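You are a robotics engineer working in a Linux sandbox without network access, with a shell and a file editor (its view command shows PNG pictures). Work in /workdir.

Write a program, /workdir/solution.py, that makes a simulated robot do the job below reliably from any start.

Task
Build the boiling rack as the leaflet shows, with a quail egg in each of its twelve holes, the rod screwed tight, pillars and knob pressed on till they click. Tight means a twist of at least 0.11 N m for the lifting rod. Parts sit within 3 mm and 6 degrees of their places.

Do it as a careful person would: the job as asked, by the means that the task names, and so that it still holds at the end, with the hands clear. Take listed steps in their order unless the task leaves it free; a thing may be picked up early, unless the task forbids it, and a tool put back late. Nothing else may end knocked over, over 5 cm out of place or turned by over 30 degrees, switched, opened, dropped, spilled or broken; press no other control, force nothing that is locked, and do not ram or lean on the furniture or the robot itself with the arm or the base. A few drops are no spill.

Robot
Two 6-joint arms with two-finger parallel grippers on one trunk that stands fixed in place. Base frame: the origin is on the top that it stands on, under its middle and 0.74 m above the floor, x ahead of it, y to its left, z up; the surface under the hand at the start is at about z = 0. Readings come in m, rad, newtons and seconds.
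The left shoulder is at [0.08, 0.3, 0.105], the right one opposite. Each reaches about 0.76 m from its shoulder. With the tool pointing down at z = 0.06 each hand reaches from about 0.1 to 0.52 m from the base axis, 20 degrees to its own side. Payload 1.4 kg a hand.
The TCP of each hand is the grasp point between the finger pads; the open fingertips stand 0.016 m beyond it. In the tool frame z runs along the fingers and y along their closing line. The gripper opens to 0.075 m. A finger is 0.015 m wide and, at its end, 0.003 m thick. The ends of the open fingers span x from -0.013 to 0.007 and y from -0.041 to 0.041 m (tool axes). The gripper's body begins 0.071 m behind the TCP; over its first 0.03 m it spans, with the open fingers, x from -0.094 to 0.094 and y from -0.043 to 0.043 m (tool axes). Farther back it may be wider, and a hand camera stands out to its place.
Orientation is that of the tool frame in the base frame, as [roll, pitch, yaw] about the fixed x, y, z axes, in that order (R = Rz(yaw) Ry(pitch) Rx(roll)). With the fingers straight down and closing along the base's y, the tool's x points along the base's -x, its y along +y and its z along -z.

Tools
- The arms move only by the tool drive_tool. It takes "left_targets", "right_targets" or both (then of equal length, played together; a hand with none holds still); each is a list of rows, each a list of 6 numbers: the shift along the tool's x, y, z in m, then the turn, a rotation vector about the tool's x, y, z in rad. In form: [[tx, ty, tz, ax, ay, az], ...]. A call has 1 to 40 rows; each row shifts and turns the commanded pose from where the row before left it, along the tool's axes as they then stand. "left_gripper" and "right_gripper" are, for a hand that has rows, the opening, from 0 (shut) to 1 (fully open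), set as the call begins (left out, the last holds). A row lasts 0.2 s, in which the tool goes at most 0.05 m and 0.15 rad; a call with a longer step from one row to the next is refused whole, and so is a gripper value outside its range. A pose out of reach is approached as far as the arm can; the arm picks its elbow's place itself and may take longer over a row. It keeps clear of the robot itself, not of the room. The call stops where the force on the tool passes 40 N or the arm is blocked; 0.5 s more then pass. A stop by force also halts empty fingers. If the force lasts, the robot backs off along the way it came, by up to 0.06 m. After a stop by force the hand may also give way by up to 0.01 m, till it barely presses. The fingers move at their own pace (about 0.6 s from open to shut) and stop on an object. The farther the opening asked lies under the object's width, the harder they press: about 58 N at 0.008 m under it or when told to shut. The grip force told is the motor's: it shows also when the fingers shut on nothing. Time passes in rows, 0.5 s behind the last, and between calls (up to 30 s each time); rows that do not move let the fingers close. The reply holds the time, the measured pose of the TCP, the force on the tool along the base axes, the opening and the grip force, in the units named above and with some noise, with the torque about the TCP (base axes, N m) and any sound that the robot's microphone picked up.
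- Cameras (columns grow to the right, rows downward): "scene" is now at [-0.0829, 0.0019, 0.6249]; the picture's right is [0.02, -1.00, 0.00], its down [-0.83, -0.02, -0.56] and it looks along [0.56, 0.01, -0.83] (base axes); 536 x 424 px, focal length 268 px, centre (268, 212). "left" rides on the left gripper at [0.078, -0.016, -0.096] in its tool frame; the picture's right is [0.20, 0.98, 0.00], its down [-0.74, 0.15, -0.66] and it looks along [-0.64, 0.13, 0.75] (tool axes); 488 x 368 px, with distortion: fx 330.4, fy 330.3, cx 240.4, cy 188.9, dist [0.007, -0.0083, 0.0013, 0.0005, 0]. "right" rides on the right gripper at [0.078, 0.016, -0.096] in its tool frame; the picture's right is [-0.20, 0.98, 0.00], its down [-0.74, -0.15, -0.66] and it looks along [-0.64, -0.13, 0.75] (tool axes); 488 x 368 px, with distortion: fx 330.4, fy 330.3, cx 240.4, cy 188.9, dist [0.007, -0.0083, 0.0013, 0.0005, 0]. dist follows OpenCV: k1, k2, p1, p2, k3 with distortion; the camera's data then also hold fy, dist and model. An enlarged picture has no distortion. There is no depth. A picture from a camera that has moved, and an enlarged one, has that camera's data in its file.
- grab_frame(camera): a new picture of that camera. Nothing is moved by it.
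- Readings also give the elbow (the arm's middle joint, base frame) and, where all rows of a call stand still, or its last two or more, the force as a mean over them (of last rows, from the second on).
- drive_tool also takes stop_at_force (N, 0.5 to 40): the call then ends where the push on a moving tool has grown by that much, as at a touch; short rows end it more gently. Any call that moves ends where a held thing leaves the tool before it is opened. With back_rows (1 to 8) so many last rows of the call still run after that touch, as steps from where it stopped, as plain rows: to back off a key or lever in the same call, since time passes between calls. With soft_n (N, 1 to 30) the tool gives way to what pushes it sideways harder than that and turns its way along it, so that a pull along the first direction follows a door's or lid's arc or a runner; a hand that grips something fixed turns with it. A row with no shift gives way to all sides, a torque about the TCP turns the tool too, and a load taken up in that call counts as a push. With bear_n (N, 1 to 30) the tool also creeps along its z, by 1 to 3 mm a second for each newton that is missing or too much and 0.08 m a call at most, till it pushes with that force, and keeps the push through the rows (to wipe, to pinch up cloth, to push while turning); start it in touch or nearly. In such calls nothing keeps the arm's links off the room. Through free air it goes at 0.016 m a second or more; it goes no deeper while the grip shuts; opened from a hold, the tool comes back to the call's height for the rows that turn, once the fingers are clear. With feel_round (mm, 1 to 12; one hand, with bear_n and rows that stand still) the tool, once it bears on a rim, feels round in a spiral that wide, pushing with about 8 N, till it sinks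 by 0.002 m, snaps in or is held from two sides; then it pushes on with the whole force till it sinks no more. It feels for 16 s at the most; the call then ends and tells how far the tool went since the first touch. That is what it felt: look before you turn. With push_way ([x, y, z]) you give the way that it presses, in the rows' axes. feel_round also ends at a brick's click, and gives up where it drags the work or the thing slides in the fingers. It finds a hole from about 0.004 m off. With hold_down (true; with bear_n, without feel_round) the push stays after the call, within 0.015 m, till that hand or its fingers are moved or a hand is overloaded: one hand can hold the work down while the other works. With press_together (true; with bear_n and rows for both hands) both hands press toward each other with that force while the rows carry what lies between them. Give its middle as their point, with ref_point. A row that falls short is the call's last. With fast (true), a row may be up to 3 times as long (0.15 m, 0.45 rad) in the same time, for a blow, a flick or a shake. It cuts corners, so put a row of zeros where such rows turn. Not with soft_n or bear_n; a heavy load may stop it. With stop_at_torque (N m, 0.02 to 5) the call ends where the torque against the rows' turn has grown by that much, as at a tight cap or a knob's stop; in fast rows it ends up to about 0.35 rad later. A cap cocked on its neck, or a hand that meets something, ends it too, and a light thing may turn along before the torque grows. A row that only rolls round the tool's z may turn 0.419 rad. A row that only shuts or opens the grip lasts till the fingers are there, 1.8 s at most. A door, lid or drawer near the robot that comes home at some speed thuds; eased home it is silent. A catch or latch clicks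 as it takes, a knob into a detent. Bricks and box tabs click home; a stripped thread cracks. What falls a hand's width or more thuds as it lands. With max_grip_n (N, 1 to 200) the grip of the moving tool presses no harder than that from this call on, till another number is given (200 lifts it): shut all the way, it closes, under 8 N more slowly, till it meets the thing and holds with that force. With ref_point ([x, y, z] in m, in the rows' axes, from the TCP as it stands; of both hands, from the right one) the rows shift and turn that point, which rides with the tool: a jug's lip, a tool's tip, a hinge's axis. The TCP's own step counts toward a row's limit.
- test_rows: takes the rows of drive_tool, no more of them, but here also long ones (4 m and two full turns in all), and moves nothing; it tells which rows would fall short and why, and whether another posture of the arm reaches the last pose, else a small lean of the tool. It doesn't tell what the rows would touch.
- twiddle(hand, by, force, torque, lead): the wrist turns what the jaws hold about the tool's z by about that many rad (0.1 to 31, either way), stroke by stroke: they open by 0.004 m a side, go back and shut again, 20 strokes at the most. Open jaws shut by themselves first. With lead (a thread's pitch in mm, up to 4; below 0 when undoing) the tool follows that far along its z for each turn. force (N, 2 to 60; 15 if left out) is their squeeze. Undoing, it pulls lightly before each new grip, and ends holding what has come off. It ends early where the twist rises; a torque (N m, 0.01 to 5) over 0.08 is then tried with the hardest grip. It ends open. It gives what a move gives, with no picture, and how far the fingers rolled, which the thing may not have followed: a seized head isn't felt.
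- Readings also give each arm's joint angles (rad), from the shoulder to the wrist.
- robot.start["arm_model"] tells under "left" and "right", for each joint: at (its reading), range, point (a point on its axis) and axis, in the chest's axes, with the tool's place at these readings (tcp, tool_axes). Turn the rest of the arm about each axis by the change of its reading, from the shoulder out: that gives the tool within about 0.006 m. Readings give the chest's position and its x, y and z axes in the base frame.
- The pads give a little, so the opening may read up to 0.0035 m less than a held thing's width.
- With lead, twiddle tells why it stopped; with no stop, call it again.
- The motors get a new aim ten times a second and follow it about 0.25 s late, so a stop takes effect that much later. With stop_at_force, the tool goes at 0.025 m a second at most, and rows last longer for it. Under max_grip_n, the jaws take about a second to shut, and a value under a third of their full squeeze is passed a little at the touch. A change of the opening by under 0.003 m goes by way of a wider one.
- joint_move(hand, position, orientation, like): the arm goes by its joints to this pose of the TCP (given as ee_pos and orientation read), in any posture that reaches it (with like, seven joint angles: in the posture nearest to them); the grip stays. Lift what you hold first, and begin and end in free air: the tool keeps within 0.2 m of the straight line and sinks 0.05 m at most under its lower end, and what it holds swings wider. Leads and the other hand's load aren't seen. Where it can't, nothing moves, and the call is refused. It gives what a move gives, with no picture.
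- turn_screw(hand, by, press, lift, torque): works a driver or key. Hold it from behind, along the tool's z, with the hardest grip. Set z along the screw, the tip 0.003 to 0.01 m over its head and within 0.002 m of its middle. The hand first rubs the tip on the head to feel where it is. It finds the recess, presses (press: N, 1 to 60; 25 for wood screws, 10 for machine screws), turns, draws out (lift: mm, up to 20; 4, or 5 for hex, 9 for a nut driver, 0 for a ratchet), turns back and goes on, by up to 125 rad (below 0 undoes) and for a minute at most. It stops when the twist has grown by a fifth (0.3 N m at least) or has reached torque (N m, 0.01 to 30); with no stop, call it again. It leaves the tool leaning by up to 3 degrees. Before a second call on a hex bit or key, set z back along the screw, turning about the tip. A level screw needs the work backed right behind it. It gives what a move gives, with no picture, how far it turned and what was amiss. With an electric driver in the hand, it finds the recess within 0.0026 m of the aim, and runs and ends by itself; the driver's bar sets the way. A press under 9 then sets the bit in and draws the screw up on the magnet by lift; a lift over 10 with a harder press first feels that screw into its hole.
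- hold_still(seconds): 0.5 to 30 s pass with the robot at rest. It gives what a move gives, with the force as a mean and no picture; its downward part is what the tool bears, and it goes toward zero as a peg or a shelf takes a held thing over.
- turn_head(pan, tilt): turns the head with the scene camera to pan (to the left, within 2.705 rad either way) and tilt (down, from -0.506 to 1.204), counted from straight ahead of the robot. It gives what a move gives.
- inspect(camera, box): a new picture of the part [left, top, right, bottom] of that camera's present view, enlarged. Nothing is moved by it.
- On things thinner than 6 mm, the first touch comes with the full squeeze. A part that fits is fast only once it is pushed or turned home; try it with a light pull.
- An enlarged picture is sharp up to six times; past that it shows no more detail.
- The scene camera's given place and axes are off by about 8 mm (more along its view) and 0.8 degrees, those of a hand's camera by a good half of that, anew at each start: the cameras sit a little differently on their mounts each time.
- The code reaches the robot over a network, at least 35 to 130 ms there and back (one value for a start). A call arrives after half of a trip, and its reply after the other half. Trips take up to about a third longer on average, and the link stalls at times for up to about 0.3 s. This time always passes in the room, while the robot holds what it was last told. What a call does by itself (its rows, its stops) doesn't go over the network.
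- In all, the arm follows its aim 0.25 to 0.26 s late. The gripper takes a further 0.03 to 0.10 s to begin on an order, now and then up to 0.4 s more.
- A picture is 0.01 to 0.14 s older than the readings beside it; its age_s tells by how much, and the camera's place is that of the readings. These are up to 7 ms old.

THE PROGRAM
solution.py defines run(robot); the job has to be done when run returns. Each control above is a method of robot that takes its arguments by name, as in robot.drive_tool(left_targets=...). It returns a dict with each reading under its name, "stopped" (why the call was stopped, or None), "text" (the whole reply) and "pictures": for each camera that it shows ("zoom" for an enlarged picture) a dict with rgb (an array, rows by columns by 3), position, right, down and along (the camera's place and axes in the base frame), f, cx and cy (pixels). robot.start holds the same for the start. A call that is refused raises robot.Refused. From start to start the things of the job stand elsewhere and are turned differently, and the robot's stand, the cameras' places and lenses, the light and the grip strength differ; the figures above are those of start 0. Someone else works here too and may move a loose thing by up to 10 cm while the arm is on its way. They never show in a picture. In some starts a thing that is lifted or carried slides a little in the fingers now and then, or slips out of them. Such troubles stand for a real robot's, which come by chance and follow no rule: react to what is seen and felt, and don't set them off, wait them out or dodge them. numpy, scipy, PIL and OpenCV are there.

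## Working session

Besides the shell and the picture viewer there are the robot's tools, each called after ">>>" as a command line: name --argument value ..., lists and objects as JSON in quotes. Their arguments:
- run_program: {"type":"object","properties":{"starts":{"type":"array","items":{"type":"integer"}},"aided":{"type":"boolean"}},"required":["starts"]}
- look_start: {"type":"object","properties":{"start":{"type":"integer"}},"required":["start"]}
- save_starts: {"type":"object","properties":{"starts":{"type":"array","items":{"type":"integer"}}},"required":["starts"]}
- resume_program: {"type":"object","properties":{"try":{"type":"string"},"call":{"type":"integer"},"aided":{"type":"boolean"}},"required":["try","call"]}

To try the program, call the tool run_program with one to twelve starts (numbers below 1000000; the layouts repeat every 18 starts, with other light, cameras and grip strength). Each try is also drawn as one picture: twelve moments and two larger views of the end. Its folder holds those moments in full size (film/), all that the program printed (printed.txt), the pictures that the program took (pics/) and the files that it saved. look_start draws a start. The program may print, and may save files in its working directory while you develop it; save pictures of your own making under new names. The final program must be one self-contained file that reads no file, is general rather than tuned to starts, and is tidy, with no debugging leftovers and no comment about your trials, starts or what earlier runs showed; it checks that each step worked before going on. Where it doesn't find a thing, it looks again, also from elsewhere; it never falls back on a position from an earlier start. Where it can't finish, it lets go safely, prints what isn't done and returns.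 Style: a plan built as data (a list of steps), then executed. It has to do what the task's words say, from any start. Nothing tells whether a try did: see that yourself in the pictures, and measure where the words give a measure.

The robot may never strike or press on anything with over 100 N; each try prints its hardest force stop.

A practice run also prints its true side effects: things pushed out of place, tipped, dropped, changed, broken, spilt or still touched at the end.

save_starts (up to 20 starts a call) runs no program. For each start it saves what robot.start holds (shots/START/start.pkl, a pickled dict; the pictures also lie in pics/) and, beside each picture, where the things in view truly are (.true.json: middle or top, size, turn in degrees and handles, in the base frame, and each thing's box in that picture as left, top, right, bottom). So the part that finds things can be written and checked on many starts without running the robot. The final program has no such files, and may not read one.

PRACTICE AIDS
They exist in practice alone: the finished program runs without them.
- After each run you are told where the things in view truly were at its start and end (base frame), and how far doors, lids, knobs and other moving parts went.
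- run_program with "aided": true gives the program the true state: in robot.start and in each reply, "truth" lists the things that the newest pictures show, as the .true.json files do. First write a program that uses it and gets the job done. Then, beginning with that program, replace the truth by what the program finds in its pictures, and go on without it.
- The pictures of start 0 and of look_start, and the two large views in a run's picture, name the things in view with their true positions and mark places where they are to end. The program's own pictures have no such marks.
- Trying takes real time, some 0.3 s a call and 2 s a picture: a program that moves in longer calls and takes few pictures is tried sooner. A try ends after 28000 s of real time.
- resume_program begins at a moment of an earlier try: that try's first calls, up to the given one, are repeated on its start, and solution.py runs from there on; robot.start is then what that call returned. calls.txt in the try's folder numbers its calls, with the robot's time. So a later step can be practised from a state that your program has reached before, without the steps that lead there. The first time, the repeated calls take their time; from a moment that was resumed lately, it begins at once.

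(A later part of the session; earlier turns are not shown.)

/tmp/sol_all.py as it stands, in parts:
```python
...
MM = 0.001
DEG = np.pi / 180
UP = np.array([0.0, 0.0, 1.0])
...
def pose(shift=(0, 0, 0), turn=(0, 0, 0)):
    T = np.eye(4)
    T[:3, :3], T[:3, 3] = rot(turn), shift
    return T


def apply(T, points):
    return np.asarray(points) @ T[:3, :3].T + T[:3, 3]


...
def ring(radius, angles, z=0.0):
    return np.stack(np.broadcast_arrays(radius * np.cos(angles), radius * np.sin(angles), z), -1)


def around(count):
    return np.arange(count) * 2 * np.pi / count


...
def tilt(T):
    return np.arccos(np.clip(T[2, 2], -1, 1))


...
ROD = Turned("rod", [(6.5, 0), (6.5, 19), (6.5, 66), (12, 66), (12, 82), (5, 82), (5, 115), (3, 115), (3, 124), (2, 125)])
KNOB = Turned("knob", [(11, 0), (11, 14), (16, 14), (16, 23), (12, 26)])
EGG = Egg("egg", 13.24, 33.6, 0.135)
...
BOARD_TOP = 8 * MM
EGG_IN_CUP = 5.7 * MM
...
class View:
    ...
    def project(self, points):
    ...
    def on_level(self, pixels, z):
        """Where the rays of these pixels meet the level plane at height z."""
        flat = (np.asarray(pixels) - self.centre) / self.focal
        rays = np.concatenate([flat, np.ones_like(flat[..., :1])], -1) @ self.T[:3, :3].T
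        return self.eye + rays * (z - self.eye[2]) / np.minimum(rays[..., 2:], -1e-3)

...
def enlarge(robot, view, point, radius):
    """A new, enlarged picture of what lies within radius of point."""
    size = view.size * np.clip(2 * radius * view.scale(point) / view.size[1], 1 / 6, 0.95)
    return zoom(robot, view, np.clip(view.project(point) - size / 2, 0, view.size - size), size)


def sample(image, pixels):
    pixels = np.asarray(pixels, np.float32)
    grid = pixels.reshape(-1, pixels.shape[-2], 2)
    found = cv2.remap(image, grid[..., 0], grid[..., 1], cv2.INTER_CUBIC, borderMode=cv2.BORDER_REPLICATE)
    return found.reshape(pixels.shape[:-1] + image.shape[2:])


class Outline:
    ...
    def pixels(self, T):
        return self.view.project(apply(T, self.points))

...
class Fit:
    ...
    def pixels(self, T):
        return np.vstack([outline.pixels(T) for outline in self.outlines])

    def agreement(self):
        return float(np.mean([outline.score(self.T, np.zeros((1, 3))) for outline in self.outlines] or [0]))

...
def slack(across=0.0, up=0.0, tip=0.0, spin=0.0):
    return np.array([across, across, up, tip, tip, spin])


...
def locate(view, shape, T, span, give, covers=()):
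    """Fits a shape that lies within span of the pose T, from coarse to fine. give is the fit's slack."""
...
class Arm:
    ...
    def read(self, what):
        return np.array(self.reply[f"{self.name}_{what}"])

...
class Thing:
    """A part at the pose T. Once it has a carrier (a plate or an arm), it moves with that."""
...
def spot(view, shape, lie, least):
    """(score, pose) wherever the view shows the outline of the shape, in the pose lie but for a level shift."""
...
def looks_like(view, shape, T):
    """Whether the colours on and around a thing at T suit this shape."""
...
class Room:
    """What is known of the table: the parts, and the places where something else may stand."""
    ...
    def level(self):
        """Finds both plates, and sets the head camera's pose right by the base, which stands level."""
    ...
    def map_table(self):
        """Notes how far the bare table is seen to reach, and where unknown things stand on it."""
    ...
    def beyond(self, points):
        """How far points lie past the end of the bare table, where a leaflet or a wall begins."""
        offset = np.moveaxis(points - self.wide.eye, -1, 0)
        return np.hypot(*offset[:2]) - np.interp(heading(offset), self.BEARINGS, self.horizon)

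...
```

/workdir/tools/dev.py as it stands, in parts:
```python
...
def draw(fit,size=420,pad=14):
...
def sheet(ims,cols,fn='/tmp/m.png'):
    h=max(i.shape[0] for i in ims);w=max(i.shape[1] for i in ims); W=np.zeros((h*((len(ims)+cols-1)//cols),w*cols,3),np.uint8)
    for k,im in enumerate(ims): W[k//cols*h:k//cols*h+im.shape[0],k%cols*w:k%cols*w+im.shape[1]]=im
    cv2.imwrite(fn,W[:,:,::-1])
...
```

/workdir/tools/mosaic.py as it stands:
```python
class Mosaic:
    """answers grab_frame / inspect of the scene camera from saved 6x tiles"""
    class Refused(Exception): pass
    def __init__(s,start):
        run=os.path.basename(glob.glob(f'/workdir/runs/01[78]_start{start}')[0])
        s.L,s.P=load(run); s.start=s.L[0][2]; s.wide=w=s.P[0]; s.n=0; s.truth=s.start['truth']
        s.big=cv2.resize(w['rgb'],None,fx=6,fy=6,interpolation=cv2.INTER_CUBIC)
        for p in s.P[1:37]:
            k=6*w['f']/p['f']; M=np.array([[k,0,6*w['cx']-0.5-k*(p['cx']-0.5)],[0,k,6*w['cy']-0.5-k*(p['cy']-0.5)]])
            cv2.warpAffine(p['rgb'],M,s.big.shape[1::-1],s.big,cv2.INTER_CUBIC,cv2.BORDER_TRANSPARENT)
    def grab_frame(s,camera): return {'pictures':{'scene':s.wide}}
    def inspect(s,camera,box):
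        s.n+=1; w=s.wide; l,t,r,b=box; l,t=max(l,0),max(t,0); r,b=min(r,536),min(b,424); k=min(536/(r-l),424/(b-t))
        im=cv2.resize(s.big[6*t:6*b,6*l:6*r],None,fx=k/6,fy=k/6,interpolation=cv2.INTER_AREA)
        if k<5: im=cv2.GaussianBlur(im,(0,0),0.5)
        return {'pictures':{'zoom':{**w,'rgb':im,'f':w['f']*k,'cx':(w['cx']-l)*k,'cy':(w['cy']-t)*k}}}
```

```bash
cd /workdir && export OMP_NUM_THREADS=1 && cat > /tmp/d1.py <<'E'
exec(open('/workdir/tools/dev.py').read()); exec(open('/workdir/tools/mosaic.py').read())
np.set_printoptions(precision=0)
for s in map(int,sys.argv[2:]):
    rb=Mosaic(s); room=Room(rb)
    for a in room.arms: a.reply=rb.L[2][2]; a.aim=a.joints
    room.level(); room.map_table()
    tiles=room.tiles(room.wide)
    print('START',s,len(tiles),[round(t.wood_blueness,2) for t in tiles],room.wide.wood_blueness)
    shape=globals()[sys.argv[1]]
    lie=pose(UP * {EGG: EGG_IN_CUP, ROD: BOARD_TOP}.get(shape, 0))
    for i,v in enumerate(tiles):
        for score,T in spot(v,shape,lie,0.2 if shape is not EGG else 0.24):
            red, green, blue = np.percentile(sample(v.smooth, v.project(apply(T, ring(0.6 * shape.radius, around(16), 0.75 * shape.height)))), 65, axis=0)
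            print(i,round(float(score),2),T[:3,3]*1000,v.project(T[:3,3]),'beyond',round(room.beyond(T[:3,3]),3),looks_like(v,shape,T),np.array([red,green,blue]))
    if shape is EGG: print([np.round(np.array(t['centre'])*1000) for t in rb.truth if 'fresh' in t['name']])
    sheet([cv2.resize(t.rgb,None,fx=.6,fy=.6,interpolation=cv2.INTER_AREA) for t in tiles],5)
E
python3 /tmp/d1.py EGG 23 27 | cut -c1-400; python3 /tmp/d1.py KNOB 26; python3 /tmp/d1.py ROD 26
```

```text
START 23 13 [0.59, 0.62, 0.59, 0.57, 0.6, 0.63, 0.6, 0.61, 0.61, 0.63, 0.6, 0.61, 0.62] 0.6147303581237793
0 0.32 [396. 411.   6.] [408.  53.] beyond 0.159 False [41. 37. 38.]
0 0.32 [393. 402.   6.] [420.  53.] beyond 0.152 False [39. 31. 30.]
0 0.27 [492. 644.   6.] [53. 56.] beyond 0.136 False [ 56.  69. 110.]
0 0.28 [489. 659.   6.] [26. 68.] beyond 0.145 False [39. 33. 33.]
0 0.25 [400. 486.   6.] [288.  88.] beyond 0.168 False [130.  49.  34.]
0 0.24 [398. 489.   6.] [282.  92.] beyond 0.165 False [131.  50.  35.]
0 0.34 [388. 500.   6.] [261. 112.] beyond -0.037 False [112.  80.  45.]
0 0.26 [390. 507.   6.] [250. 113.] beyond -0.034 False [113.  81.  54.]
0 0.29 [288. 331.   6.] [528. 150.] beyond 0.018 True [185. 169. 160.]
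0 0.28 [285. 338.   6.] [516. 159.] beyond 0.015 True [186. 172. 162.]
0 0.3 [309. 479.   6.] [279. 209.] beyond -0.088 False [173. 172. 179.]
0 0.26 [310. 493.   6.] [253. 218.] beyond -0.001 False [248. 247. 251.]
0 0.26 [309. 497.   6.] [247. 221.] beyond 0.023 False [254. 254. 255.]
0 0.25 [308. 501.   6.] [239. 225.] beyond 0.036 False [255. 255. 255.]
0 0.27 [304. 515.   6.] [213. 240.] beyond 0.05 False [255. 255. 255.]
0 0.25 [298. 520.   6.] [202. 253.] beyond 0.051 False [255. 255. 255.]
0 0.27 [277. 476.   6.] [276. 257.] beyond 0.003 False [122. 118. 126.]
0 0.28 [316. 586.   6.] [ 85. 268.] beyond 0.117 False [32. 30. 33.]
0 0.25 [252. 491.   6.] [243. 307.] beyond 0.002 False [124. 121. 128.]
0 0.29 [287. 588.   6.] [ 69. 317.] beyond 0.097 False [ 66.  86. 135.]
0 0.26 [284. 584.   6.] [ 75. 319.] beyond 0.092 False [ 67.  86. 135.]
0 0.25 [146. 327.   6.] [532. 372.] beyond -0.194 False [41. 37. 35.]
0 0.27 [252. 587.   6.] [ 53. 376.] beyond 0.019 False [153. 175. 197.]
1 0.28 [252. 491.   6.] [243.  17.] beyond 0.002 False [124. 121. 129.]
1 0.26 [249. 586.   6.] [54. 91.] beyond 0.016 False [153. 175. 198.]
2 0.26 [771. -48.   6.] [521. 146.] beyond 0.197 True [161. 155. 153.]
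2 0.34 [762. -41.   6.] [516. 153.] beyond 0.188 True [151. 145. 143.]
2 0.26 [745. -39.   6.] [518. 164.] beyond 0.17 True [149. 144. 141.]
2 0.33 [819. 189.   6.] [273. 178.] beyond 0.249 True [161. 157. 154.]
2 0.31 [826. 227.   6.] [233. 184.] beyond 0.265 True [137. 130. 123.]
2 0.29 [804. 186.   6.] [277. 187.] beyond 0.233 True [161. 157. 153.]
2 0.33 [819. 266.   6.] [191. 199.] beyond 0.26 True [160. 156. 154.]
2 0.34 [815. 261.   6.] [197. 200.] beyond 0.256 True [167. 161. 159.]
2 0.29 [810. 255.   6.] [204. 202.] beyond 0.249 True [167. 161. 159.]
2 0.27 [780. 221.   6.] [242. 212.] beyond 0.22 True [160. 154. 150.]
2 0.26 [808. 301.   6.] [152. 216.] beyond 0.253 True [197. 190. 187.]
2 0.26 [779. 239.   6.] [222. 218.] beyond 0.217 True [167. 161. 159.]
2 0.3 [760. 208.   6.] [257. 222.] beyond 0.197 True [198. 190. 187.]
2 0.3 [759. 214.   6.] [251. 224.] beyond 0.198 True [132. 127. 125.]
2 0.27 [761. 224.   6.] [239. 226.] beyond 0.199 True [183. 177. 174.]
2 0.29 [718. 126.   6.] [351. 226.] beyond 0.039 True [94. 88. 84.]
2 0.27 [764. 238.   6.] [223. 228.] beyond 0.201 True [172. 166. 163.]
2 0.31 [762. 258.   6.] [202. 235.] beyond 0.2 True [187. 181. 177.]
2 0.24 [756. 265.   6.] [194. 241.] beyond 0.195 True [199. 191. 188.]
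2 0.26 [761. 284.   6.] [172. 243.] beyond 0.203 True [183. 178. 175.]
2 0.25 [807. 393.   6.] [ 47. 244.] beyond 0.26 True [200. 193. 189.]
2 0.24 [714. 216.   6.] [251. 256.] beyond 0.149 False [117.  50.  45.]
2 0.24 [641. 172.   6.] [309. 296.] beyond 0.072 False [107.  46.  40.]
2 0.57 [648. 213.   6.] [260. 304.] beyond 0.08 True [114.  87.  51.]
2 0.34 [702. 401.   6.] [ 31. 325.] beyond 0.149 True [78. 71. 58.]
2 0.27 [696. 405.   6.] [ 26. 331.] beyond 0.145 True [103. 100.  98.]
2 0.31 [642. 352.   6.] [ 90. 357.] beyond 0.079 False [127.  50.  41.]
2 0.28 [593. 340.   6.] [104. 394.] beyond 0.025 False [104.  45.  39.]
2 0.28 [590. 370.   6.] [ 65. 408.] beyond 0.022 True [110.  95.  86.]
2 0.27 [421.  20.   6.] [530. 427.] beyond -0.366 True [106.  84.  64.]
3 0.36 [647. 218.   6.] [254.  17.] beyond 0.079 True [114.  87.  51.]
3 0.36 [702. 399.   6.] [33. 35.] beyond 0.149 True [71. 68. 63.]
3 0.33 [694. 394.   6.] [39. 40.] beyond 0.139 False [67. 62. 55.]
3 0.24 [596. 228.   6.] [245.  62.] beyond 0.026 False [104.  45.  39.]
3 0.29 [642. 352.   6.] [90. 68.] beyond 0.079 False [127.  50.  41.]
3 0.29 [595. 342.   6.] [101. 104.] beyond 0.027 False [105.  45.  39.]
3 0.3 [590. 370.   6.] [ 65. 119.] beyond 0.022 True [110.  95.  86.]
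3 0.25 [434.  23.   6.] [523. 126.] beyond -0.353 False [121. 120. 127.]
3 0.24 [418.  21.   6.] [530. 141.] beyond -0.369 True [115.  96.  78.]
3 0.26 [469. 182.   6.] [316. 158.] beyond -0.111 True [121.  96.  73.]
3 0.25 [530. 372.   6.] [ 58. 177.] beyond -0.039 True [106.  85.  65.]
3 0.28 [404. 177.   6.] [332. 220.] beyond -0.184 False [98. 69. 48.]
3 0.24 [340. 178.   6.] [339. 291.] beyond -0.263 False [96. 66. 44.]
3 0.28 [297. 304.   6.] [154. 412.] beyond 0.018 True [178. 166. 156.]
4 0.32 [295. 303.   6.] [155. 124.] beyond 0.016 True [179. 166. 157.]
4 0.28 [294. 311.   6.] [143. 130.] beyond 0.017 True [178. 166. 156.]
4 0.25 [291. 317.   6.] [133. 137.] beyond 0.017 True [181. 168. 158.]
4 0.29 [288. 330.   6.] [111. 150.] beyond 0.018 True [185. 170. 160.]
4 0.27 [285. 326.   6.] [118. 151.] beyond 0.014 True [184. 169. 160.]
4 0.27 [285. 339.   6.] [ 98. 159.] beyond 0.015 True [187. 173. 163.]
4 0.28 [284. 351.   6.] [ 77. 168.] beyond 0.001 True [188. 174. 164.]
4 0.32 [146. 326.   6.] [116. 370.] beyond -0.194 False [42. 37. 35.]
4 0.24 [ 85. 197.   6.] [354. 383.] beyond -0.336 False [73. 71. 73.]
4 0.26 [124. 307.   6.] [152. 395.] beyond -0.227 False [39. 35. 33.]
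4 0.31 [134. 352.   6.] [ 67. 412.] beyond -0.21 True [130. 120. 120.]
5 0.29 [145. 325.   6.] [117.  83.] beyond -0.196 False [41. 36. 34.]
5 0.26 [124. 307.   6.] [152. 106.] beyond -0.227 False [39. 35. 33.]
5 0.24 [134. 352.   6.] [ 67. 123.] beyond -0.211 True [130. 120. 120.]
5 0.28 [ 42. 284.   6.] [198. 250.] beyond -0.321 False [69. 63. 61.]
6 0.24 [ 937. -220.    6.] [221.  21.] beyond 0.366 True [157. 152. 149.]
6 0.31 [ 865. -370.    6.] [365.  24.] beyond 0.308 True [145. 133. 133.]
6 0.26 [ 938. -169.    6.] [177.  31.] beyond 0.366 True [158. 153. 151.]
6 0.26 [ 935. -176.    6.] [184.  31.] beyond 0.362 True [158. 153. 150.]
6 0.27 [ 852. -365.    6.] [365.  31.] beyond 0.295 False [108.  44.  41.]
6 0.36 [ 864. -241.    6.] [257.  51.] beyond 0.295 True [140. 136. 133.]
6 0.56 [ 787. -301.    6.] [331.  77.] beyond 0.22 False [111.  45.  43.]
6 0.25 [ 805. -183.    6.] [222.  94.] beyond 0.234 True [187. 180. 176.]
6 0.24 [ 805. -167.    6.] [207.  98.] beyond 0.232 True [182. 175. 170.]
6 0.26 [ 773. -195.    6.] [242. 109.] beyond 0.2 True [154. 146. 145.]
6 0.3 [ 777. -157.    6.] [205. 116.] beyond 0.203 True [157. 149. 145.]
6 0.26 [ 704. -291.    6.] [350. 124.] beyond 0.137 True [152. 146. 136.]
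6 0.25 [ 705. -281.    6.] [340. 126.] beyond 0.135 True [150. 143. 132.]
6 0.27 [ 742. -191.    6.] [246. 127.] beyond 0.169 True [151. 142. 140.]
6 0.26 [ 690. -305.    6.] [367. 129.] beyond 0.123 True [144. 139. 134.]
6 0.26 [ 733. -189.    6.] [247. 133.] beyond 0.16 True [147. 142. 140.]
6 0.3 [ 745. -155.    6.] [212. 134.] beyond 0.171 True [153. 147. 144.]
6 0.28 [770. -74.   6.] [128. 140.] beyond 0.192 True [159. 154. 151.]
6 0.25 [ 654. -334.    6.] [406. 142.] beyond 0.089 True [104. 102. 101.]
6 0.29 [769. -66.   6.] [121. 143.] beyond 0.191 True [157. 149. 146.]
6 0.26 [ 656. -319.    6.] [392. 145.] beyond 0.089 True [104. 101. 101.]
6 0.29 [771. -48.   6.] [104. 146.] beyond 0.197 True [161. 155. 152.]
6 0.26 [ 637. -340.    6.] [418. 151.] beyond 0.069 True [106. 102. 101.]
6 0.33 [763. -41.   6.] [ 98. 153.] beyond 0.188 True [149. 143. 141.]
6 0.24 [744. -72.   6.] [132. 156.] beyond 0.166 True [157. 152. 149.]
6 0.29 [ 638. -303.    6.] [384. 160.] beyond 0.066 True [105. 102. 101.]
6 0.29 [742. -39.   6.] [101. 166.] beyond 0.167 True [153. 147. 142.]
6 0.27 [ 606. -330.    6.] [421. 172.] beyond 0.035 True [105. 102. 100.]
6 0.29 [ 606. -294.    6.] [388. 182.] beyond 0.033 True [105. 102. 101.]
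6 0.24 [ 591. -299.    6.] [397. 190.] beyond 0.021 True [106. 102. 101.]
6 0.28 [ 671. -111.    6.] [189. 190.] beyond 0.095 False [115.  81.  80.]
6 0.41 [ 633. -131.    6.] [220. 209.] beyond 0.059 True [121. 116. 100.]
6 0.38 [634. -87.   6.] [175. 221.] beyond 0.06 True [128. 118. 108.]
6 0.26 [615. -87.   6.] [180. 234.] beyond 0.042 True [133. 128. 127.]
6 0.26 [ 586. -127.    6.] [229. 242.] beyond 0.012 True [129. 122. 120.]
6 0.27 [ 588. -104.    6.] [205. 248.] beyond 0.012 True [124. 119. 118.]
6 0.33 [ 399. -274.    6.] [455. 336.] beyond -0.197 False [110. 109. 115.]
6 0.32 [ 388. -271.    6.] [457. 347.] beyond -0.209 True [72. 61. 48.]
6 0.28 [ 403. -228.    6.] [404. 349.] beyond -0.181 False [111. 110. 116.]
6 0.27 [479. -47.   6.] [175. 351.] beyond -0.096 False [122. 119. 122.]
6 0.32 [ 390. -224.    6.] [405. 362.] beyond -0.195 False [68. 55. 47.]
6 0.28 [ 353. -296.    6.] [502. 367.] beyond -0.506 False [110. 110. 117.]
6 0.29 [459. -46.   6.] [180. 368.] beyond -0.116 True [113.  99.  92.]
6 0.32 [477.   1.   6.] [120. 370.] beyond -0.305 False [121. 119. 126.]
6 0.29 [ 347. -292.    6.] [501. 374.] beyond -0.513 True [74. 64. 57.]
6 0.27 [461.  -1.   6.] [126. 382.] beyond -0.32 True [99. 79. 59.]
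6 0.29 [447. -24.   6.] [158. 386.] beyond -0.132 False [115. 113. 118.]
6 0.27 [420. -70.   6.] [221. 392.] beyond -0.155 True [120. 109. 101.]
6 0.3 [ 360. -201.    6.] [394. 396.] beyond -0.23 False [112. 111. 118.]
6 0.49 [434. -25.   6.] [163. 397.] beyond -0.144 False [118. 117. 123.]
6 0.25 [408. -86.   6.] [243. 397.] beyond -0.168 False [117. 116. 122.]
6 0.32 [ 317. -271.    6.] [494. 408.] beyond -0.546 False [107. 107. 114.]
6 0.31 [ 348. -197.    6.] [395. 409.] beyond -0.243 True [88. 80. 78.]
6 0.25 [435.  23.   6.] [105. 415.] beyond -0.352 False [120. 119. 127.]
6 0.32 [ 306. -266.    6.] [493. 420.] beyond -0.558 False [62. 50. 40.]
6 0.29 [421.  21.   6.] [112. 427.] beyond -0.366 True [107.  84.  65.]
6 0.27 [385. -50.   6.] [208. 433.] beyond -0.191 True [117.  95.  79.]
7 0.32 [ 399. -274.    6.] [455.  47.] beyond -0.197 False [110. 109. 115.]
7 0.33 [ 387. -271.    6.] [457.  58.] beyond -0.209 False [70. 60. 47.]
7 0.28 [ 404. -229.    6.] [404.  59.] beyond -0.18 False [111. 110. 116.]
7 0.28 [478. -47.   6.] [175.  62.] beyond -0.096 False [122. 119. 122.]
7 0.34 [ 391. -224.    6.] [405.  72.] beyond -0.194 True [72. 61. 47.]
7 0.25 [ 355. -296.    6.] [501.  76.] beyond -0.503 False [110. 110. 116.]
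7 0.29 [459. -47.   6.] [181.  78.] beyond -0.115 True [113.  99.  91.]
7 0.31 [477.  -0.   6.] [121.  80.] beyond -0.304 False [122. 120. 126.]
7 0.29 [ 346. -291.    6.] [500.  86.] beyond -0.514 False [70. 58. 47.]
7 0.27 [457.  -1.   6.] [128.  96.] beyond -0.324 True [115. 106. 101.]
7 0.31 [447. -24.   6.] [158.  96.] beyond -0.131 False [117. 115. 119.]
7 0.26 [424. -72.   6.] [221.  99.] beyond -0.151 True [122.  99.  76.]
7 0.28 [ 360. -201.    6.] [394. 107.] beyond -0.23 False [112. 111. 118.]
7 0.5 [434. -25.   6.] [163. 108.] beyond -0.145 False [116. 115. 121.]
7 0.34 [ 352. -198.    6.] [395. 115.] beyond -0.238 True [71. 60. 46.]
7 0.3 [ 316. -271.    6.] [494. 119.] beyond -0.547 False [108. 107. 114.]
7 0.25 [435.  23.   6.] [105. 126.] beyond -0.352 False [120. 120. 127.]
7 0.33 [ 307. -266.    6.] [493. 130.] beyond -0.558 False [63. 52. 44.]
7 0.31 [ 317. -222.    6.] [438. 138.] beyond -0.284 False [109. 108. 115.]
7 0.26 [417.  21.   6.] [112. 142.] beyond -0.37 True [117. 105. 100.]
7 0.31 [ 310. -219.    6.] [438. 146.] beyond -0.292 False [64. 53. 40.]
7 0.28 [380. -49.   6.] [209. 148.] beyond -0.195 True [121. 108.  91.]
7 0.28 [379.  -4.   6.] [154. 168.] beyond -0.404 True [121. 104.  85.]
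7 0.42 [201. -71.   6.] [307. 331.] beyond -0.375 True [180. 165. 134.]
7 0.49 [ 175. -114.    6.] [378. 342.] beyond -0.418 True [184. 164. 123.]
7 0.27 [190. -73.   6.] [316. 344.] beyond -0.387 True [168. 154. 123.]
7 0.26 [191. -68.   6.] [308. 345.] beyond -0.386 True [167. 152. 125.]
7 0.45 [ 149. -156.    6.] [448. 352.] beyond -0.474 True [180. 166. 134.]
7 0.29 [ 168. -107.    6.] [373. 353.] beyond -0.423 True [174. 155. 122.]
7 0.28 [ 163. -114.    6.] [384. 355.] beyond -0.432 True [147. 128. 104.]
7 0.25 [ 139. -149.    6.] [444. 367.] beyond -0.485 True [150. 135. 107.]
7 0.59 [159. -45.   6.] [292. 399.] beyond -0.417 True [190. 179. 148.]
7 0.4 [132. -87.   6.] [364. 411.] beyond -0.453 True [185. 175. 149.]
7 0.25 [125. -90.   6.] [372. 419.] beyond -0.463 True [191. 185. 164.]
7 0.32 [ 106. -130.    6.] [438. 422.] beyond -0.522 True [175. 167. 140.]
8 0.27 [206. -64.   6.] [297.  40.] beyond -0.372 True [186. 171. 138.]
8 0.43 [201. -71.   6.] [307.  42.] beyond -0.376 True [181. 165. 133.]
8 0.5 [ 175. -114.    6.] [378.  52.] beyond -0.418 True [185. 166. 125.]
8 0.44 [ 149. -156.    6.] [447.  63.] beyond -0.474 True [178. 164. 132.]
8 0.27 [ 167. -107.    6.] [373.  64.] beyond -0.423 True [177. 159. 124.]
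8 0.26 [ 164. -114.    6.] [384.  65.] beyond -0.431 True [152. 132. 102.]
8 0.3 [ 140. -156.    6.] [453.  73.] beyond -0.489 True [152. 138. 113.]
8 0.28 [ 139. -149.    6.] [445.  78.] beyond -0.486 True [166. 150. 119.]
8 0.58 [159. -45.   6.] [292. 110.] beyond -0.417 True [190. 179. 148.]
8 0.48 [133. -87.   6.] [364. 121.] beyond -0.452 True [180. 171. 149.]
8 0.28 [150. -41.   6.] [291. 124.] beyond -0.424 True [188. 178. 147.]
8 0.33 [148. -47.   6.] [300. 124.] beyond -0.43 True [161. 153. 128.]
8 0.31 [124. -89.   6.] [371. 132.] beyond -0.464 True [190. 186. 161.]
8 0.47 [ 106. -129.    6.] [438. 133.] beyond -0.522 True [174. 167. 139.]
8 0.28 [124. -82.   6.] [361. 136.] beyond -0.462 True [185. 173. 145.]
8 0.26 [  98. -130.    6.] [444. 144.] beyond -0.531 True [176. 164. 133.]
8 0.25 [26. -6.  6.] [301. 335.] beyond -0.567 False [44. 43. 49.]
10 0.31 [ 755. -627.    6.] [188.  23.] beyond 0.155 False [67. 66. 69.]
10 0.32 [ 670. -614.    6.] [216.  67.] beyond 0.122 True [110.  90.  70.]
10 0.31 [ 647. -601.    6.] [216.  82.] beyond 0.096 True [103.  82.  62.]
10 0.3 [ 601. -578.    6.] [220. 112.] beyond 0.032 True [104.  83.  64.]
10 0.25 [ 588. -596.    6.] [241. 115.] beyond -0.0 False [56. 55. 58.]
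10 0.32 [ 567. -620.    6.] [272. 121.] beyond -0.002 False [56. 55. 58.]
10 0.25 [ 603. -505.    6.] [157. 129.] beyond -0.117 True [115.  93.  72.]
10 0.26 [ 511. -714.    6.] [381. 130.] beyond 0.011 False [39. 38. 40.]
10 0.25 [ 635. -344.    6.] [  1. 151.] beyond 0.066 True [105. 103. 101.]
10 0.24 [ 524. -601.    6.] [279. 151.] beyond -0.043 True [97. 80. 62.]
10 0.3 [ 494. -610.    6.] [304. 167.] beyond -0.015 False [42. 39. 39.]
10 0.25 [ 608. -334.    6.] [  2. 170.] beyond 0.036 True [106. 100.  98.]
10 0.24 [ 538. -497.    6.] [181. 170.] beyond -0.054 False [49. 43. 40.]
10 0.43 [ 347. -600.    6.] [385. 268.] beyond -0.163 False [132.  47.  44.]
< truncated lines 209-460 >
...   6.] [ 81. 344.] beyond -0.528 True [99. 92. 84.]
7 0.54 [166. 121.   6.] [ 58. 394.] beyond -0.464 True [134. 132. 107.]
7 0.26 [158. 113.   6.] [ 71. 402.] beyond -0.473 True [71. 67. 57.]
8 0.31 [228. -28.   6.] [258.  17.] beyond -0.339 False [63. 54. 42.]
8 0.34 [229. 151.   6.] [14. 52.] beyond -0.391 True [146. 135.  98.]
8 0.35 [181. -98.   6.] [364.  61.] beyond -0.399 False [56. 47. 36.]
8 0.5 [213. 104.   6.] [80. 63.] beyond -0.544 True [135. 128. 101.]
8 0.36 [187. -52.   6.] [299.  64.] beyond -0.38 False [92. 95. 98.]
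8 0.27 [201.  99.   6.] [88. 76.] beyond -0.558 True [82. 81. 73.]
8 0.55 [166. 121.   6.] [ 58. 128.] beyond -0.463 True [130. 128. 104.]
8 0.26 [157. 113.   6.] [ 71. 137.] beyond -0.473 True [75. 71. 58.]
9 0.24 [ 771. -701.    6.] [390.  15.] beyond 0.27 False [46. 48. 49.]
9 0.29 [ 587. -658.    6.] [428. 132.] beyond 0.183 False [42. 43. 44.]
9 0.27 [ 585. -649.    6.] [420. 135.] beyond 0.17 False [43. 45. 47.]
9 0.32 [ 567. -684.    6.] [463. 143.] beyond 0.214 False [44. 46. 47.]
9 0.33 [ 498. -658.    6.] [471. 195.] beyond 0.17 False [29. 29. 28.]
9 0.27 [ 535. -343.    6.] [132. 207.] beyond -0.274 False [67. 67. 70.]
9 0.49 [ 303. -319.    6.] [187. 413.] beyond -0.344 True [135. 134. 108.]
9 0.42 [ 304. -270.    6.] [127. 421.] beyond -0.473 True [122. 124. 107.]
9 0.28 [ 303. -219.    6.] [ 65. 430.] beyond -0.534 True [139. 137. 111.]
10 0.48 [ 303. -319.    6.] [187. 148.] beyond -0.344 True [135. 134. 108.]
10 0.51 [ 304. -270.    6.] [127. 155.] beyond -0.473 True [125. 126. 110.]
10 0.43 [ 303. -219.    6.] [ 65. 165.] beyond -0.535 True [139. 137. 112.]
10 0.46 [ 253. -319.    6.] [207. 201.] beyond -0.313 True [127. 118.  88.]
10 0.53 [ 254. -270.    6.] [146. 209.] beyond -0.433 True [125. 116.  90.]
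10 0.24 [ 244. -307.    6.] [196. 213.] beyond -0.334 True [106.  96.  69.]
10 0.5 [ 254. -220.    6.] [ 83. 217.] beyond -0.584 True [130. 121.  91.]
10 0.27 [ 245. -258.    6.] [134. 220.] beyond -0.457 True [92. 86. 70.]
10 0.26 [ 242. -264.    6.] [143. 222.] beyond -0.44 True [109. 101.  78.]
10 0.42 [ 218. -411.    6.] [339. 222.] beyond -0.151 False [105.  38.  34.]
10 0.28 [ 242. -214.    6.] [ 79. 231.] beyond -0.596 True [121. 110.  82.]
11 0.29 [  33. -374.    6.] [397. 202.] beyond 0.006 False [50. 51. 53.]
11 0.25 [  37. -295.    6.] [280. 215.] beyond -0.254 False [50. 48. 46.]
[array([194., 219.,  23.]), array([241., 202.,  23.]), array([177., 172.,  23.]), array([224., 155.,  23.]), array([160., 125.,  23.]), array([207., 108.,  23.]), array([ 250., -215.,   23.]), array([ 300., -215.,   23.]), array([ 250., -265.,   23.]), array([ 300., -265.,   23.]), array([ 250., -315.,   23.]), array([ 300., -315.,   23.])]
START 26 12 [0.48, 0.62, 0.65, 0.63, 0.64, 0.65, 0.63, 0.63, 0.65, 0.63, 0.63, 0.64] 0.6453089118003845
0 0.2 [748. 533.   0.] [505.  56.] beyond 0.191 False [204. 203. 199.]
0 0.26 [641. 550.   0.] [454. 122.] beyond 0.104 False [128. 101.  61.]
0 0.24 [598. 519.   0.] [469. 153.] beyond 0.05 False [128. 128. 127.]
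0 0.2 [569. 713.   0.] [260. 163.] beyond 0.063 False [78. 79. 84.]
0 0.2 [549. 666.   0.] [299. 179.] beyond 0.011 False [64. 65. 69.]
0 0.21 [535. 551.   0.] [412. 196.] beyond -0.002 False [67. 67. 71.]
0 0.21 [524. 584.   0.] [373. 202.] beyond -0.046 False [133. 110.  86.]
0 0.2 [493. 759.   0.] [173. 216.] beyond 0.257 False [105. 106. 112.]
0 0.24 [495. 734.   0.] [200. 216.] beyond 0.235 False [91. 93. 98.]
0 0.21 [483. 648.   0.] [285. 231.] beyond -0.009 False [36. 35. 36.]
0 0.2 [469. 633.   0.] [294. 243.] beyond -0.028 False [39. 38. 38.]
0 0.25 [452. 812.   0.] [ 91. 246.] beyond 0.284 False [98. 72. 39.]
0 0.22 [285. 655.  -0.] [164. 411.] beyond 0.043 False [195. 188. 180.]
1 0.21 [358. 508.   0.] [382. 133.] beyond -0.197 False [117.  94.  70.]
1 0.25 [283. 653.   0.] [164. 198.] beyond 0.039 False [196. 189. 181.]
1 0.21 [281. 645.   0.] [173. 200.] beyond 0.034 False [194. 186. 178.]
2 0.21 [ 81. 347.   0.] [452. 258.] beyond -0.47 False [131. 128. 131.]
2 0.2 [ 40. 289.   0.] [519. 329.] beyond -0.534 False [48. 47. 47.]
2 0.2 [ 36. 292.   0.] [513. 335.] beyond -0.514 False [51. 49. 49.]
2 0.2 [ 34. 295.   0.] [506. 337.] beyond -0.5 False [56. 56. 56.]
3 0.22 [761. 277.   0.] [376.  60.] beyond 0.217 False [163. 161. 160.]
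3 0.27 [644. 553.   0.] [ 81. 120.] beyond 0.107 False [128. 101.  61.]
3 0.24 [598. 519.   0.] [ 98. 153.] beyond 0.05 False [128. 128. 127.]
3 0.22 [618. 201.   0.] [426. 155.] beyond 0.064 False [100. 100.  98.]
3 0.2 [586. 196.   0.] [426. 178.] beyond 0.03 False [107. 107. 107.]
3 0.24 [576. 149.   0.] [473. 188.] beyond 0.017 False [113. 113. 112.]
3 0.23 [466. 265.   0.] [327. 268.] beyond -0.329 False [114. 117. 125.]
3 0.24 [440. 305.   0.] [276. 288.] beyond -0.258 False [115. 118. 125.]
3 0.26 [444. 227.   0.] [365. 290.] beyond -0.354 False [119. 121. 128.]
3 0.33 [430. 272.   0.] [310. 299.] beyond -0.349 False [70. 73. 77.]
3 0.22 [395. 303.   0.] [265. 329.] beyond -0.246 False [122. 126. 133.]
3 0.25 [397. 223.   0.] [360. 332.] beyond -0.406 False [121. 124. 133.]
3 0.25 [372. 261.   0.] [308. 353.] beyond -0.352 False [122. 125. 134.]
4 0.28 [466. 266.   0.] [326.  52.] beyond -0.329 False [112. 116. 123.]
4 0.23 [442. 305.   0.] [277.  70.] beyond -0.26 False [115. 116. 124.]
4 0.25 [442. 225.   0.] [367.  75.] beyond -0.355 False [119. 122. 129.]
4 0.3 [430. 272.   0.] [310.  83.] beyond -0.349 False [70. 72. 77.]
4 0.24 [394. 303.   0.] [265. 114.] beyond -0.246 False [123. 126. 134.]
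4 0.27 [396. 222.   0.] [360. 117.] beyond -0.407 False [122. 125. 133.]
4 0.23 [370. 261.   0.] [308. 139.] beyond -0.352 False [122. 126. 134.]
4 0.26 [253. 240.   0.] [300. 264.] beyond -0.376 False [170. 159. 126.]
4 0.27 [244. 237.   0.] [301. 273.] beyond -0.385 False [129. 120.  98.]
4 0.26 [249.  80.   0.] [509. 281.] beyond -0.317 False [114. 118. 127.]
4 0.22 [223. 284.   0.] [233. 294.] beyond -0.418 False [143. 129. 101.]
4 0.29 [215. 278.   0.] [238. 304.] beyond -0.43 False [126. 115.  90.]
4 0.3 [210. 211.  -0.] [326. 316.] beyond -0.427 False [167. 162. 133.]
4 0.31 [203. 209.  -0.] [327. 326.] beyond -0.435 False [112. 109.  97.]
4 0.24 [209. 106.   0.] [468. 327.] beyond -0.362 False [114. 118. 126.]
4 0.27 [192. 329.   0.] [160. 329.] beyond -0.433 False [183. 173. 146.]
4 0.21 [200. 200.   0.] [338. 330.] beyond -0.442 False [87. 85. 76.]
4 0.28 [187. 318.   0.] [172. 336.] beyond -0.45 False [109. 103.  98.]
4 0.27 [182. 256.   0.] [256. 348.] beyond -0.491 False [155. 151. 131.]
4 0.28 [173. 250.   0.] [261. 360.] beyond -0.51 False [129. 125. 105.]
4 0.24 [168.  84.   0.] [490. 381.] beyond -0.404 False [105. 107. 113.]
4 0.32 [152. 296.   0.] [188. 383.] beyond -0.47 False [127. 124. 104.]
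4 0.31 [147. 295.   0.] [188. 390.] beyond -0.415 False [112. 108.  90.]
4 0.35 [146. 290.   0.] [195. 391.] beyond -0.479 False [100.  95.  79.]
5 0.28 [252. 240.   0.] [300.  44.] beyond -0.376 False [170. 159. 127.]
5 0.28 [244. 237.   0.] [301.  53.] beyond -0.385 False [127. 118.  97.]
5 0.27 [249.  80.   0.] [509.  61.] beyond -0.317 False [114. 118. 127.]
5 0.22 [221. 284.   0.] [231.  77.] beyond -0.426 False [162. 148. 114.]
5 0.24 [216. 284.   0.] [230.  83.] beyond -0.438 False [156. 144. 115.]
5 0.3 [215. 278.   0.] [238.  84.] beyond -0.43 False [127. 116.  91.]
5 0.31 [211. 213.   0.] [323.  95.] beyond -0.426 False [170. 165. 135.]
5 0.32 [203. 209.   0.] [327. 105.] beyond -0.435 False [118. 113.  96.]
5 0.24 [209. 104.   0.] [470. 107.] beyond -0.362 False [114. 117. 126.]
5 0.28 [192. 327.   0.] [162. 108.] beyond -0.436 False [186. 177. 140.]
5 0.27 [187. 318.   0.] [172. 116.] beyond -0.45 False [106. 105.  99.]
5 0.28 [182. 256.   0.] [256. 128.] beyond -0.491 False [155. 151. 130.]
5 0.31 [174. 249.   0.] [262. 139.] beyond -0.505 False [134. 131. 110.]
5 0.26 [168.  86.  -0.] [488. 161.] beyond -0.404 False [105. 107. 114.]
5 0.33 [152. 295.   0.] [189. 163.] beyond -0.471 False [123. 119. 100.]
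5 0.36 [146. 289.   0.] [196. 171.] beyond -0.48 False [97. 93. 79.]
5 0.21 [ 81. 347.   0.] [ 81. 258.] beyond -0.47 False [131. 128. 131.]
5 0.23 [ 38. 290.   0.] [146. 331.] beyond -0.527 False [50. 48. 47.]
5 0.21 [ 35. 295.   0.] [136. 337.] beyond -0.502 False [56. 56. 56.]
6 0.4 [778.  22.   0.] [245.  62.] beyond 0.219 False [98. 45. 44.]
6 0.22 [625. 202.   0.] [ 55. 151.] beyond 0.071 False [114. 110. 100.]
6 0.21 [633. -15.   0.] [277. 156.] beyond 0.074 False [105. 105. 103.]
6 0.24 [633. -52.   0.] [315. 158.] beyond 0.076 False [105. 105. 104.]
6 0.21 [604. 157.   0.] [ 98. 167.] beyond 0.045 False [114. 114. 114.]
6 0.21 [586. 196.   0.] [ 55. 178.] beyond 0.03 False [107. 107. 107.]
6 0.2 [574. 196.   0.] [ 53. 187.] beyond 0.018 False [136. 136. 133.]
6 0.24 [576. 150.   0.] [101. 188.] beyond 0.016 False [112. 111. 111.]
6 0.22 [575. -15.   0.] [275. 198.] beyond 0.016 False [100.  99.  97.]
6 0.21 [576. -32.   0.] [294. 198.] beyond 0.019 False [99. 98. 96.]
6 0.21 [574. -26.   0.] [287. 199.] beyond 0.016 False [99. 98. 97.]
6 0.21 [576. -48.   0.] [311. 199.] beyond 0.02 False [104. 101.  99.]
6 0.35 [356. -93.   0.] [365. 394.] beyond -0.427 True [142.  49.  42.]
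7 0.34 [358. -95.   0.] [367. 176.] beyond -0.426 True [145.  52.  46.]
7 0.3 [ 306. -185.    0.] [484. 238.] beyond -0.502 False [154. 150. 125.]
7 0.31 [ 295. -135.    0.] [421. 246.] beyond -0.515 False [148. 149. 131.]
7 0.26 [ 298. -182.    0.] [481. 247.] beyond -0.51 False [117. 112.  94.]
7 0.34 [282. -85.   0.] [357. 257.] beyond -0.508 False [167. 160. 132.]
7 0.26 [ 285. -131.    0.] [416. 257.] beyond -0.525 False [102. 102.  93.]
7 0.32 [274. -84.   0.] [355. 265.] beyond -0.517 False [126. 121. 103.]
7 0.26 [250.  82.   0.] [135. 279.] beyond -0.317 False [114. 118. 127.]
7 0.26 [248.  31.   0.] [203. 286.] beyond -0.31 False [113. 116. 124.]
7 0.27 [ 254. -196.    0.] [505. 298.] beyond -0.427 False [143. 131. 100.]
7 0.35 [ 245. -147.    0.] [441. 305.] beyond -0.575 False [153. 141. 115.]
7 0.28 [ 248. -190.    0.] [498. 305.] beyond -0.443 False [120. 108.  90.]
7 0.29 [ 237. -142.    0.] [434. 314.] beyond -0.584 False [142. 132. 106.]
7 0.34 [233. -97.  -0.] [374. 315.] beyond -0.568 False [168. 152. 117.]
7 0.32 [226. -95.   0.] [371. 323.] beyond -0.575 False [156. 141. 107.]
7 0.24 [209. 106.   0.] [ 97. 327.] beyond -0.362 False [114. 118. 126.]
7 0.25 [205.  13.   0.] [224. 341.] beyond -0.354 False [108. 111. 119.]
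7 0.23 [168.  84.   0.] [119. 381.] beyond -0.404 False [105. 107. 113.]
7 0.23 [166.  37.   0.] [185. 388.] beyond -0.395 False [103. 104. 109.]
8 0.25 [ 297. -178.    0.] [477.  28.] beyond -0.515 False [109. 104.  91.]
8 0.27 [ 286. -132.    0.] [417.  36.] beyond -0.524 False [105. 105.  94.]
8 0.33 [281. -85.   0.] [357.  38.] beyond -0.509 False [168. 161. 132.]
8 0.31 [274. -84.  -0.] [355.  45.] beyond -0.517 False [127. 121. 103.]
8 0.27 [250.  78.   0.] [140.  59.] beyond -0.313 False [115. 118. 126.]
8 0.28 [248.  31.  -0.] [202.  66.] beyond -0.311 False [113. 116. 124.]
8 0.28 [ 255. -193.    0.] [501.  77.] beyond -0.44 False [135. 122.  93.]
8 0.28 [ 249. -191.    0.] [499.  84.] beyond -0.441 False [129. 117.  90.]
8 0.33 [ 245. -147.    0.] [440.  85.] beyond -0.576 False [156. 145. 116.]
8 0.34 [234. -97.   0.] [374.  94.] beyond -0.567 False [168. 153. 116.]
8 0.34 [225. -95.   0.] [371. 105.] beyond -0.577 False [145. 131. 104.]
8 0.26 [209. 106.   0.] [ 97. 107.] beyond -0.363 False [114. 118. 126.]
8 0.26 [204.  12.   0.] [225. 122.] beyond -0.355 False [108. 111. 119.]
8 0.25 [168.  86.  -0.] [117. 161.] beyond -0.404 False [105. 107. 114.]
8 0.24 [166.  37.   0.] [186. 168.] beyond -0.395 False [106. 108. 113.]
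9 0.2 [ 520. -515.    0.] [463. 272.] beyond 0.149 False [52. 48. 47.]
10 0.3 [ 305. -184.    0.] [112. 239.] beyond -0.504 False [155. 151. 126.]
10 0.3 [ 295. -135.    0.] [ 50. 246.] beyond -0.515 False [148. 149. 131.]
10 0.25 [ 298. -182.    0.] [110. 247.] beyond -0.51 False [117. 112.  94.]
10 0.28 [ 285. -131.    0.] [ 45. 257.] beyond -0.525 False [102. 102.  93.]
10 0.3 [ 255. -196.   -0.] [134. 297.] beyond -0.427 False [147. 135. 103.]
10 0.33 [ 245. -145.    0.] [ 66. 305.] beyond -0.577 False [151. 140. 111.]
10 0.27 [ 248. -190.    0.] [127. 305.] beyond -0.443 False [120. 108.  90.]
10 0.22 [234. -94.   0.] [ -1. 314.] beyond -0.565 False [174. 158. 122.]
10 0.2 [ 226. -140.    0.] [ 62. 327.] beyond -0.595 False [113. 112. 102.]
11 0.24 [ 297. -179.    0.] [107.  28.] beyond -0.514 False [101.  96.  89.]
11 0.26 [ 287. -132.    0.] [47. 35.] beyond -0.524 False [105. 106.  94.]
11 0.28 [ 255. -196.    0.] [134.  77.] beyond -0.427 False [147. 135. 103.]
11 0.29 [ 249. -190.    0.] [127.  83.] beyond -0.445 False [131. 117.  90.]
11 0.33 [ 244. -144.    0.] [65. 85.] beyond -0.577 False [148. 137. 109.]
11 0.22 [233. -95.   0.] [ 0. 95.] beyond -0.566 False [172. 157. 123.]
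START 26 12 [0.48, 0.62, 0.65, 0.63, 0.64, 0.65, 0.63, 0.63, 0.65, 0.63, 0.63, 0.64] 0.6453089118003845
0 0.24 [658. 518.   8.] [488. 105.] beyond 0.115 False [147. 145. 141.]
0 0.21 [432. 770.   8.] [118. 259.] beyond 0.238 False [82. 80. 83.]
0 0.2 [367. 673.   8.] [188. 323.] beyond 0.121 False [106.  46.  18.]
0 0.2 [319. 492.   8.] [376. 383.] beyond -0.214 True [73. 46. 37.]
0 0.2 [266. 437.   8.] [420. 443.] beyond -0.255 True [89. 67. 47.]
0 0.23 [257. 418.   8.] [439. 454.] beyond -0.31 True [53. 45. 40.]
1 0.23 [438. 493.   8.] [430.  56.] beyond -0.153 False [38. 37. 40.]
1 0.25 [428. 485.   8.] [435.  64.] beyond -0.167 False [38. 37. 39.]
1 0.21 [398. 512.   8.] [391.  90.] beyond -0.205 True [124. 100.  77.]
1 0.24 [387. 501.   8.] [399. 100.] beyond -0.22 True [116.  96.  74.]
1 0.22 [366. 674.   8.] [186. 108.] beyond 0.121 False [105.  46.  18.]
1 0.23 [377. 491.   8.] [406. 110.] beyond -0.234 True [111.  90.  68.]
1 0.21 [326. 498.   8.] [372. 160.] beyond -0.206 False [85. 45. 37.]
1 0.21 [318. 494.   8.] [374. 167.] beyond -0.212 False [82. 44. 35.]
2 0.2 [-18. 504.   8.] [133. 400.] beyond -0.022 True [70. 71. 74.]
3 0.21 [733. 203.   8.] [440.  73.] beyond 0.18 False [170. 176. 182.]
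3 0.24 [656. 515.   8.] [119. 107.] beyond 0.111 False [156. 154. 151.]
3 0.21 [442. 496.   8.] [ 58. 268.] beyond -0.145 True [129. 105.  80.]
3 0.2 [258. 420.   8.] [ 66. 453.] beyond -0.308 False [40. 40. 41.]
4 0.24 [438. 492.   8.] [60. 56.] beyond -0.152 False [38. 37. 39.]
4 0.25 [429. 485.   8.] [65. 63.] beyond -0.163 False [38. 37. 39.]
4 0.2 [325. 448.   8.] [ 62. 164.] beyond -0.299 True [113.  93.  73.]
6 0.26 [739.  89.   8.] [180.  75.] beyond 0.18 False [116. 105.  78.]
6 0.24 [687.  20.   8.] [244. 112.] beyond 0.128 False [189. 187. 184.]
8 0.22 [233. -75.   8.] [345.  88.] beyond -0.561 True [177. 173. 144.]
8 0.2 [ 2. 33.  8.] [170. 421.] beyond -0.574 False [66. 68. 80.]
8 0.21 [-8. 41.  8.] [155. 439.] beyond -0.669 False [ 93.  96. 100.]
```

View /tmp/m.png

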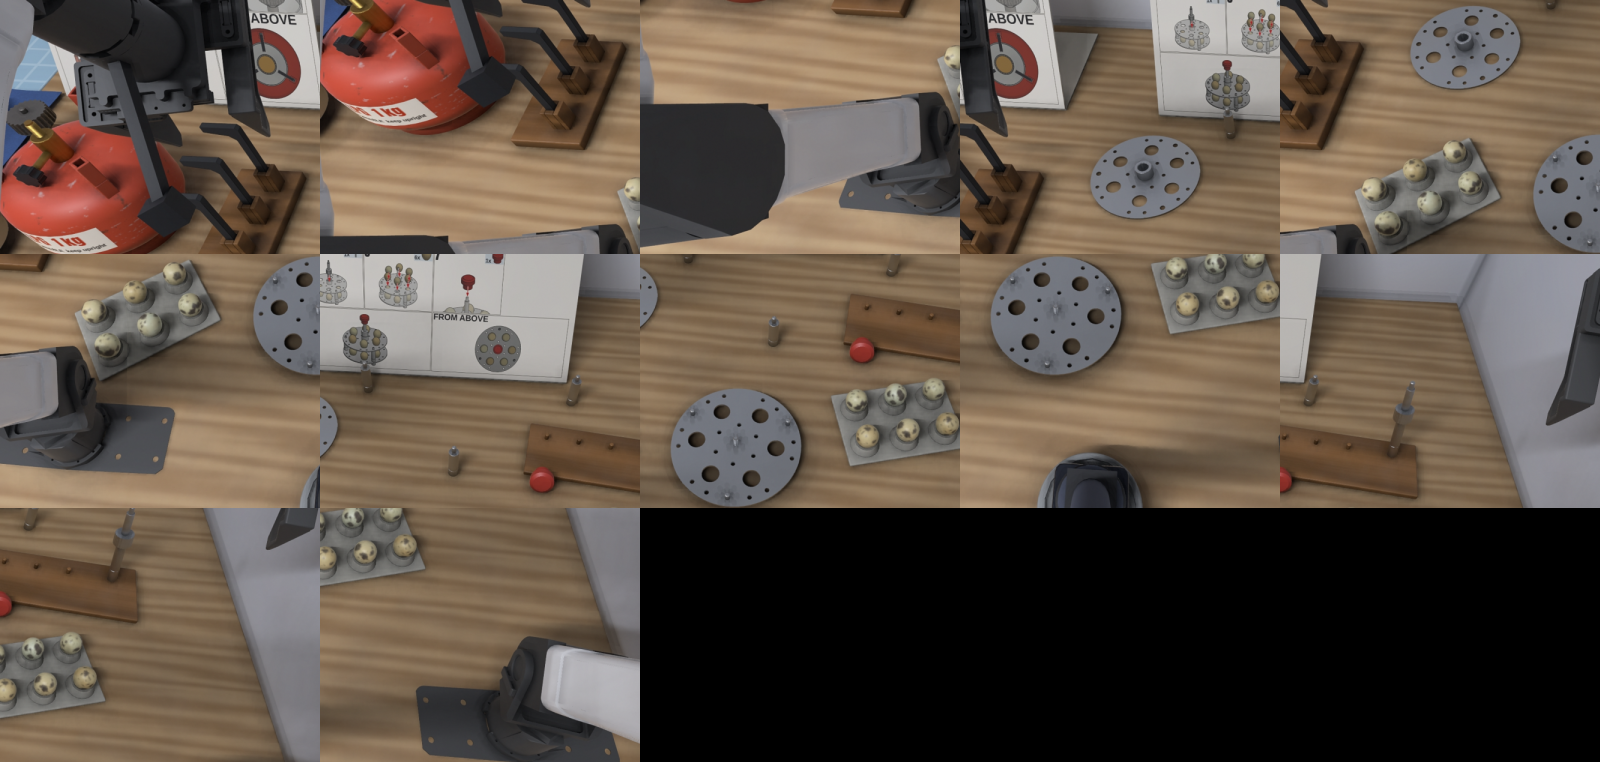

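```bash
cd /workdir && export OMP_NUM_THREADS=1 && cat > /tmp/d2.py <<'E'
exec(open('/workdir/tools/dev.py').read()); exec(open('/workdir/tools/mosaic.py').read())
np.set_printoptions(precision=1)
ims=[]
for s,shape,p in [(26,KNOB,(358,-95,0)),(26,KNOB,(352,-94,8)),(26,ROD,None)]:
    rb=Mosaic(s); room=Room(rb)
    for a in room.arms: a.reply=rb.L[2][2]; a.aim=a.joints
    room.level(); room.map_table()
    if p is None:
        tiles=room.tiles(room.wide); p=tiles[9].on_level([(1395-1280)/.6,(452-254)/.6],0.008)*1000; print(p)
        print([(round(float(a),2),T[:3,3]*1000) for a,T in spot(tiles[9],ROD,pose(UP*.008),0.1) if norm(T[:3,3]*1000-p)<15])
    T=pose(np.array(p)*MM); th=Thing(shape,T)
    view=enlarge(rb,room.wide,th.middle,0.7*shape.height)
    for tip in (0,0.1):
        fit=locate(view,shape,T,5*MM,slack(5*MM,tip=tip))
        print(s,shape.name,fit.T[:3,3]*1000,tilt(fit.T)/DEG,fit.share,fit.count,fit.agreement()); ims+=draw(fit)
    fit.outlines[0].points=fit.outlines[0].points; o=fit.outlines[0]; u=o.pixels(fit.T); c=(u.min(0)+u.max(0))/2; h=(u.max(0)-u.min(0)).max()/2+14; k=210/h
    ims.append(cv2.warpAffine(o.view.rgb,np.array([[k,0,210-k*c[0]],[0,k,210-k*c[1]]]),(420,420),flags=cv2.INTER_CUBIC))
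sheet(ims,3)
E
python3 /tmp/d2.py
```

```text
26 knob [355.7 -94.    0. ] 0.0 0.31547619047619047 53 0.2930084764957428
26 knob [355.7 -95.6  -0. ] 0.3925501718140009 0.3630952380952381 61 0.2707133889198303
26 knob [349.9 -93.5   8. ] 0.0 0.3609467455621302 61 0.30233368277549744
26 knob [350.  -94.7   8. ] 4.283695080525567 0.4470588235294118 76 0.3209397792816162
[ 428.3 -260.1    8. ]
[]
26 rod [ 431.9 -255.     8. ] 0.0 0.1895910780669145 51 0.05588296800851822
26 rod [ 428.2 -253.1    8. ] 2.1001954921196746 0.31343283582089554 84 0.06692779809236526
```

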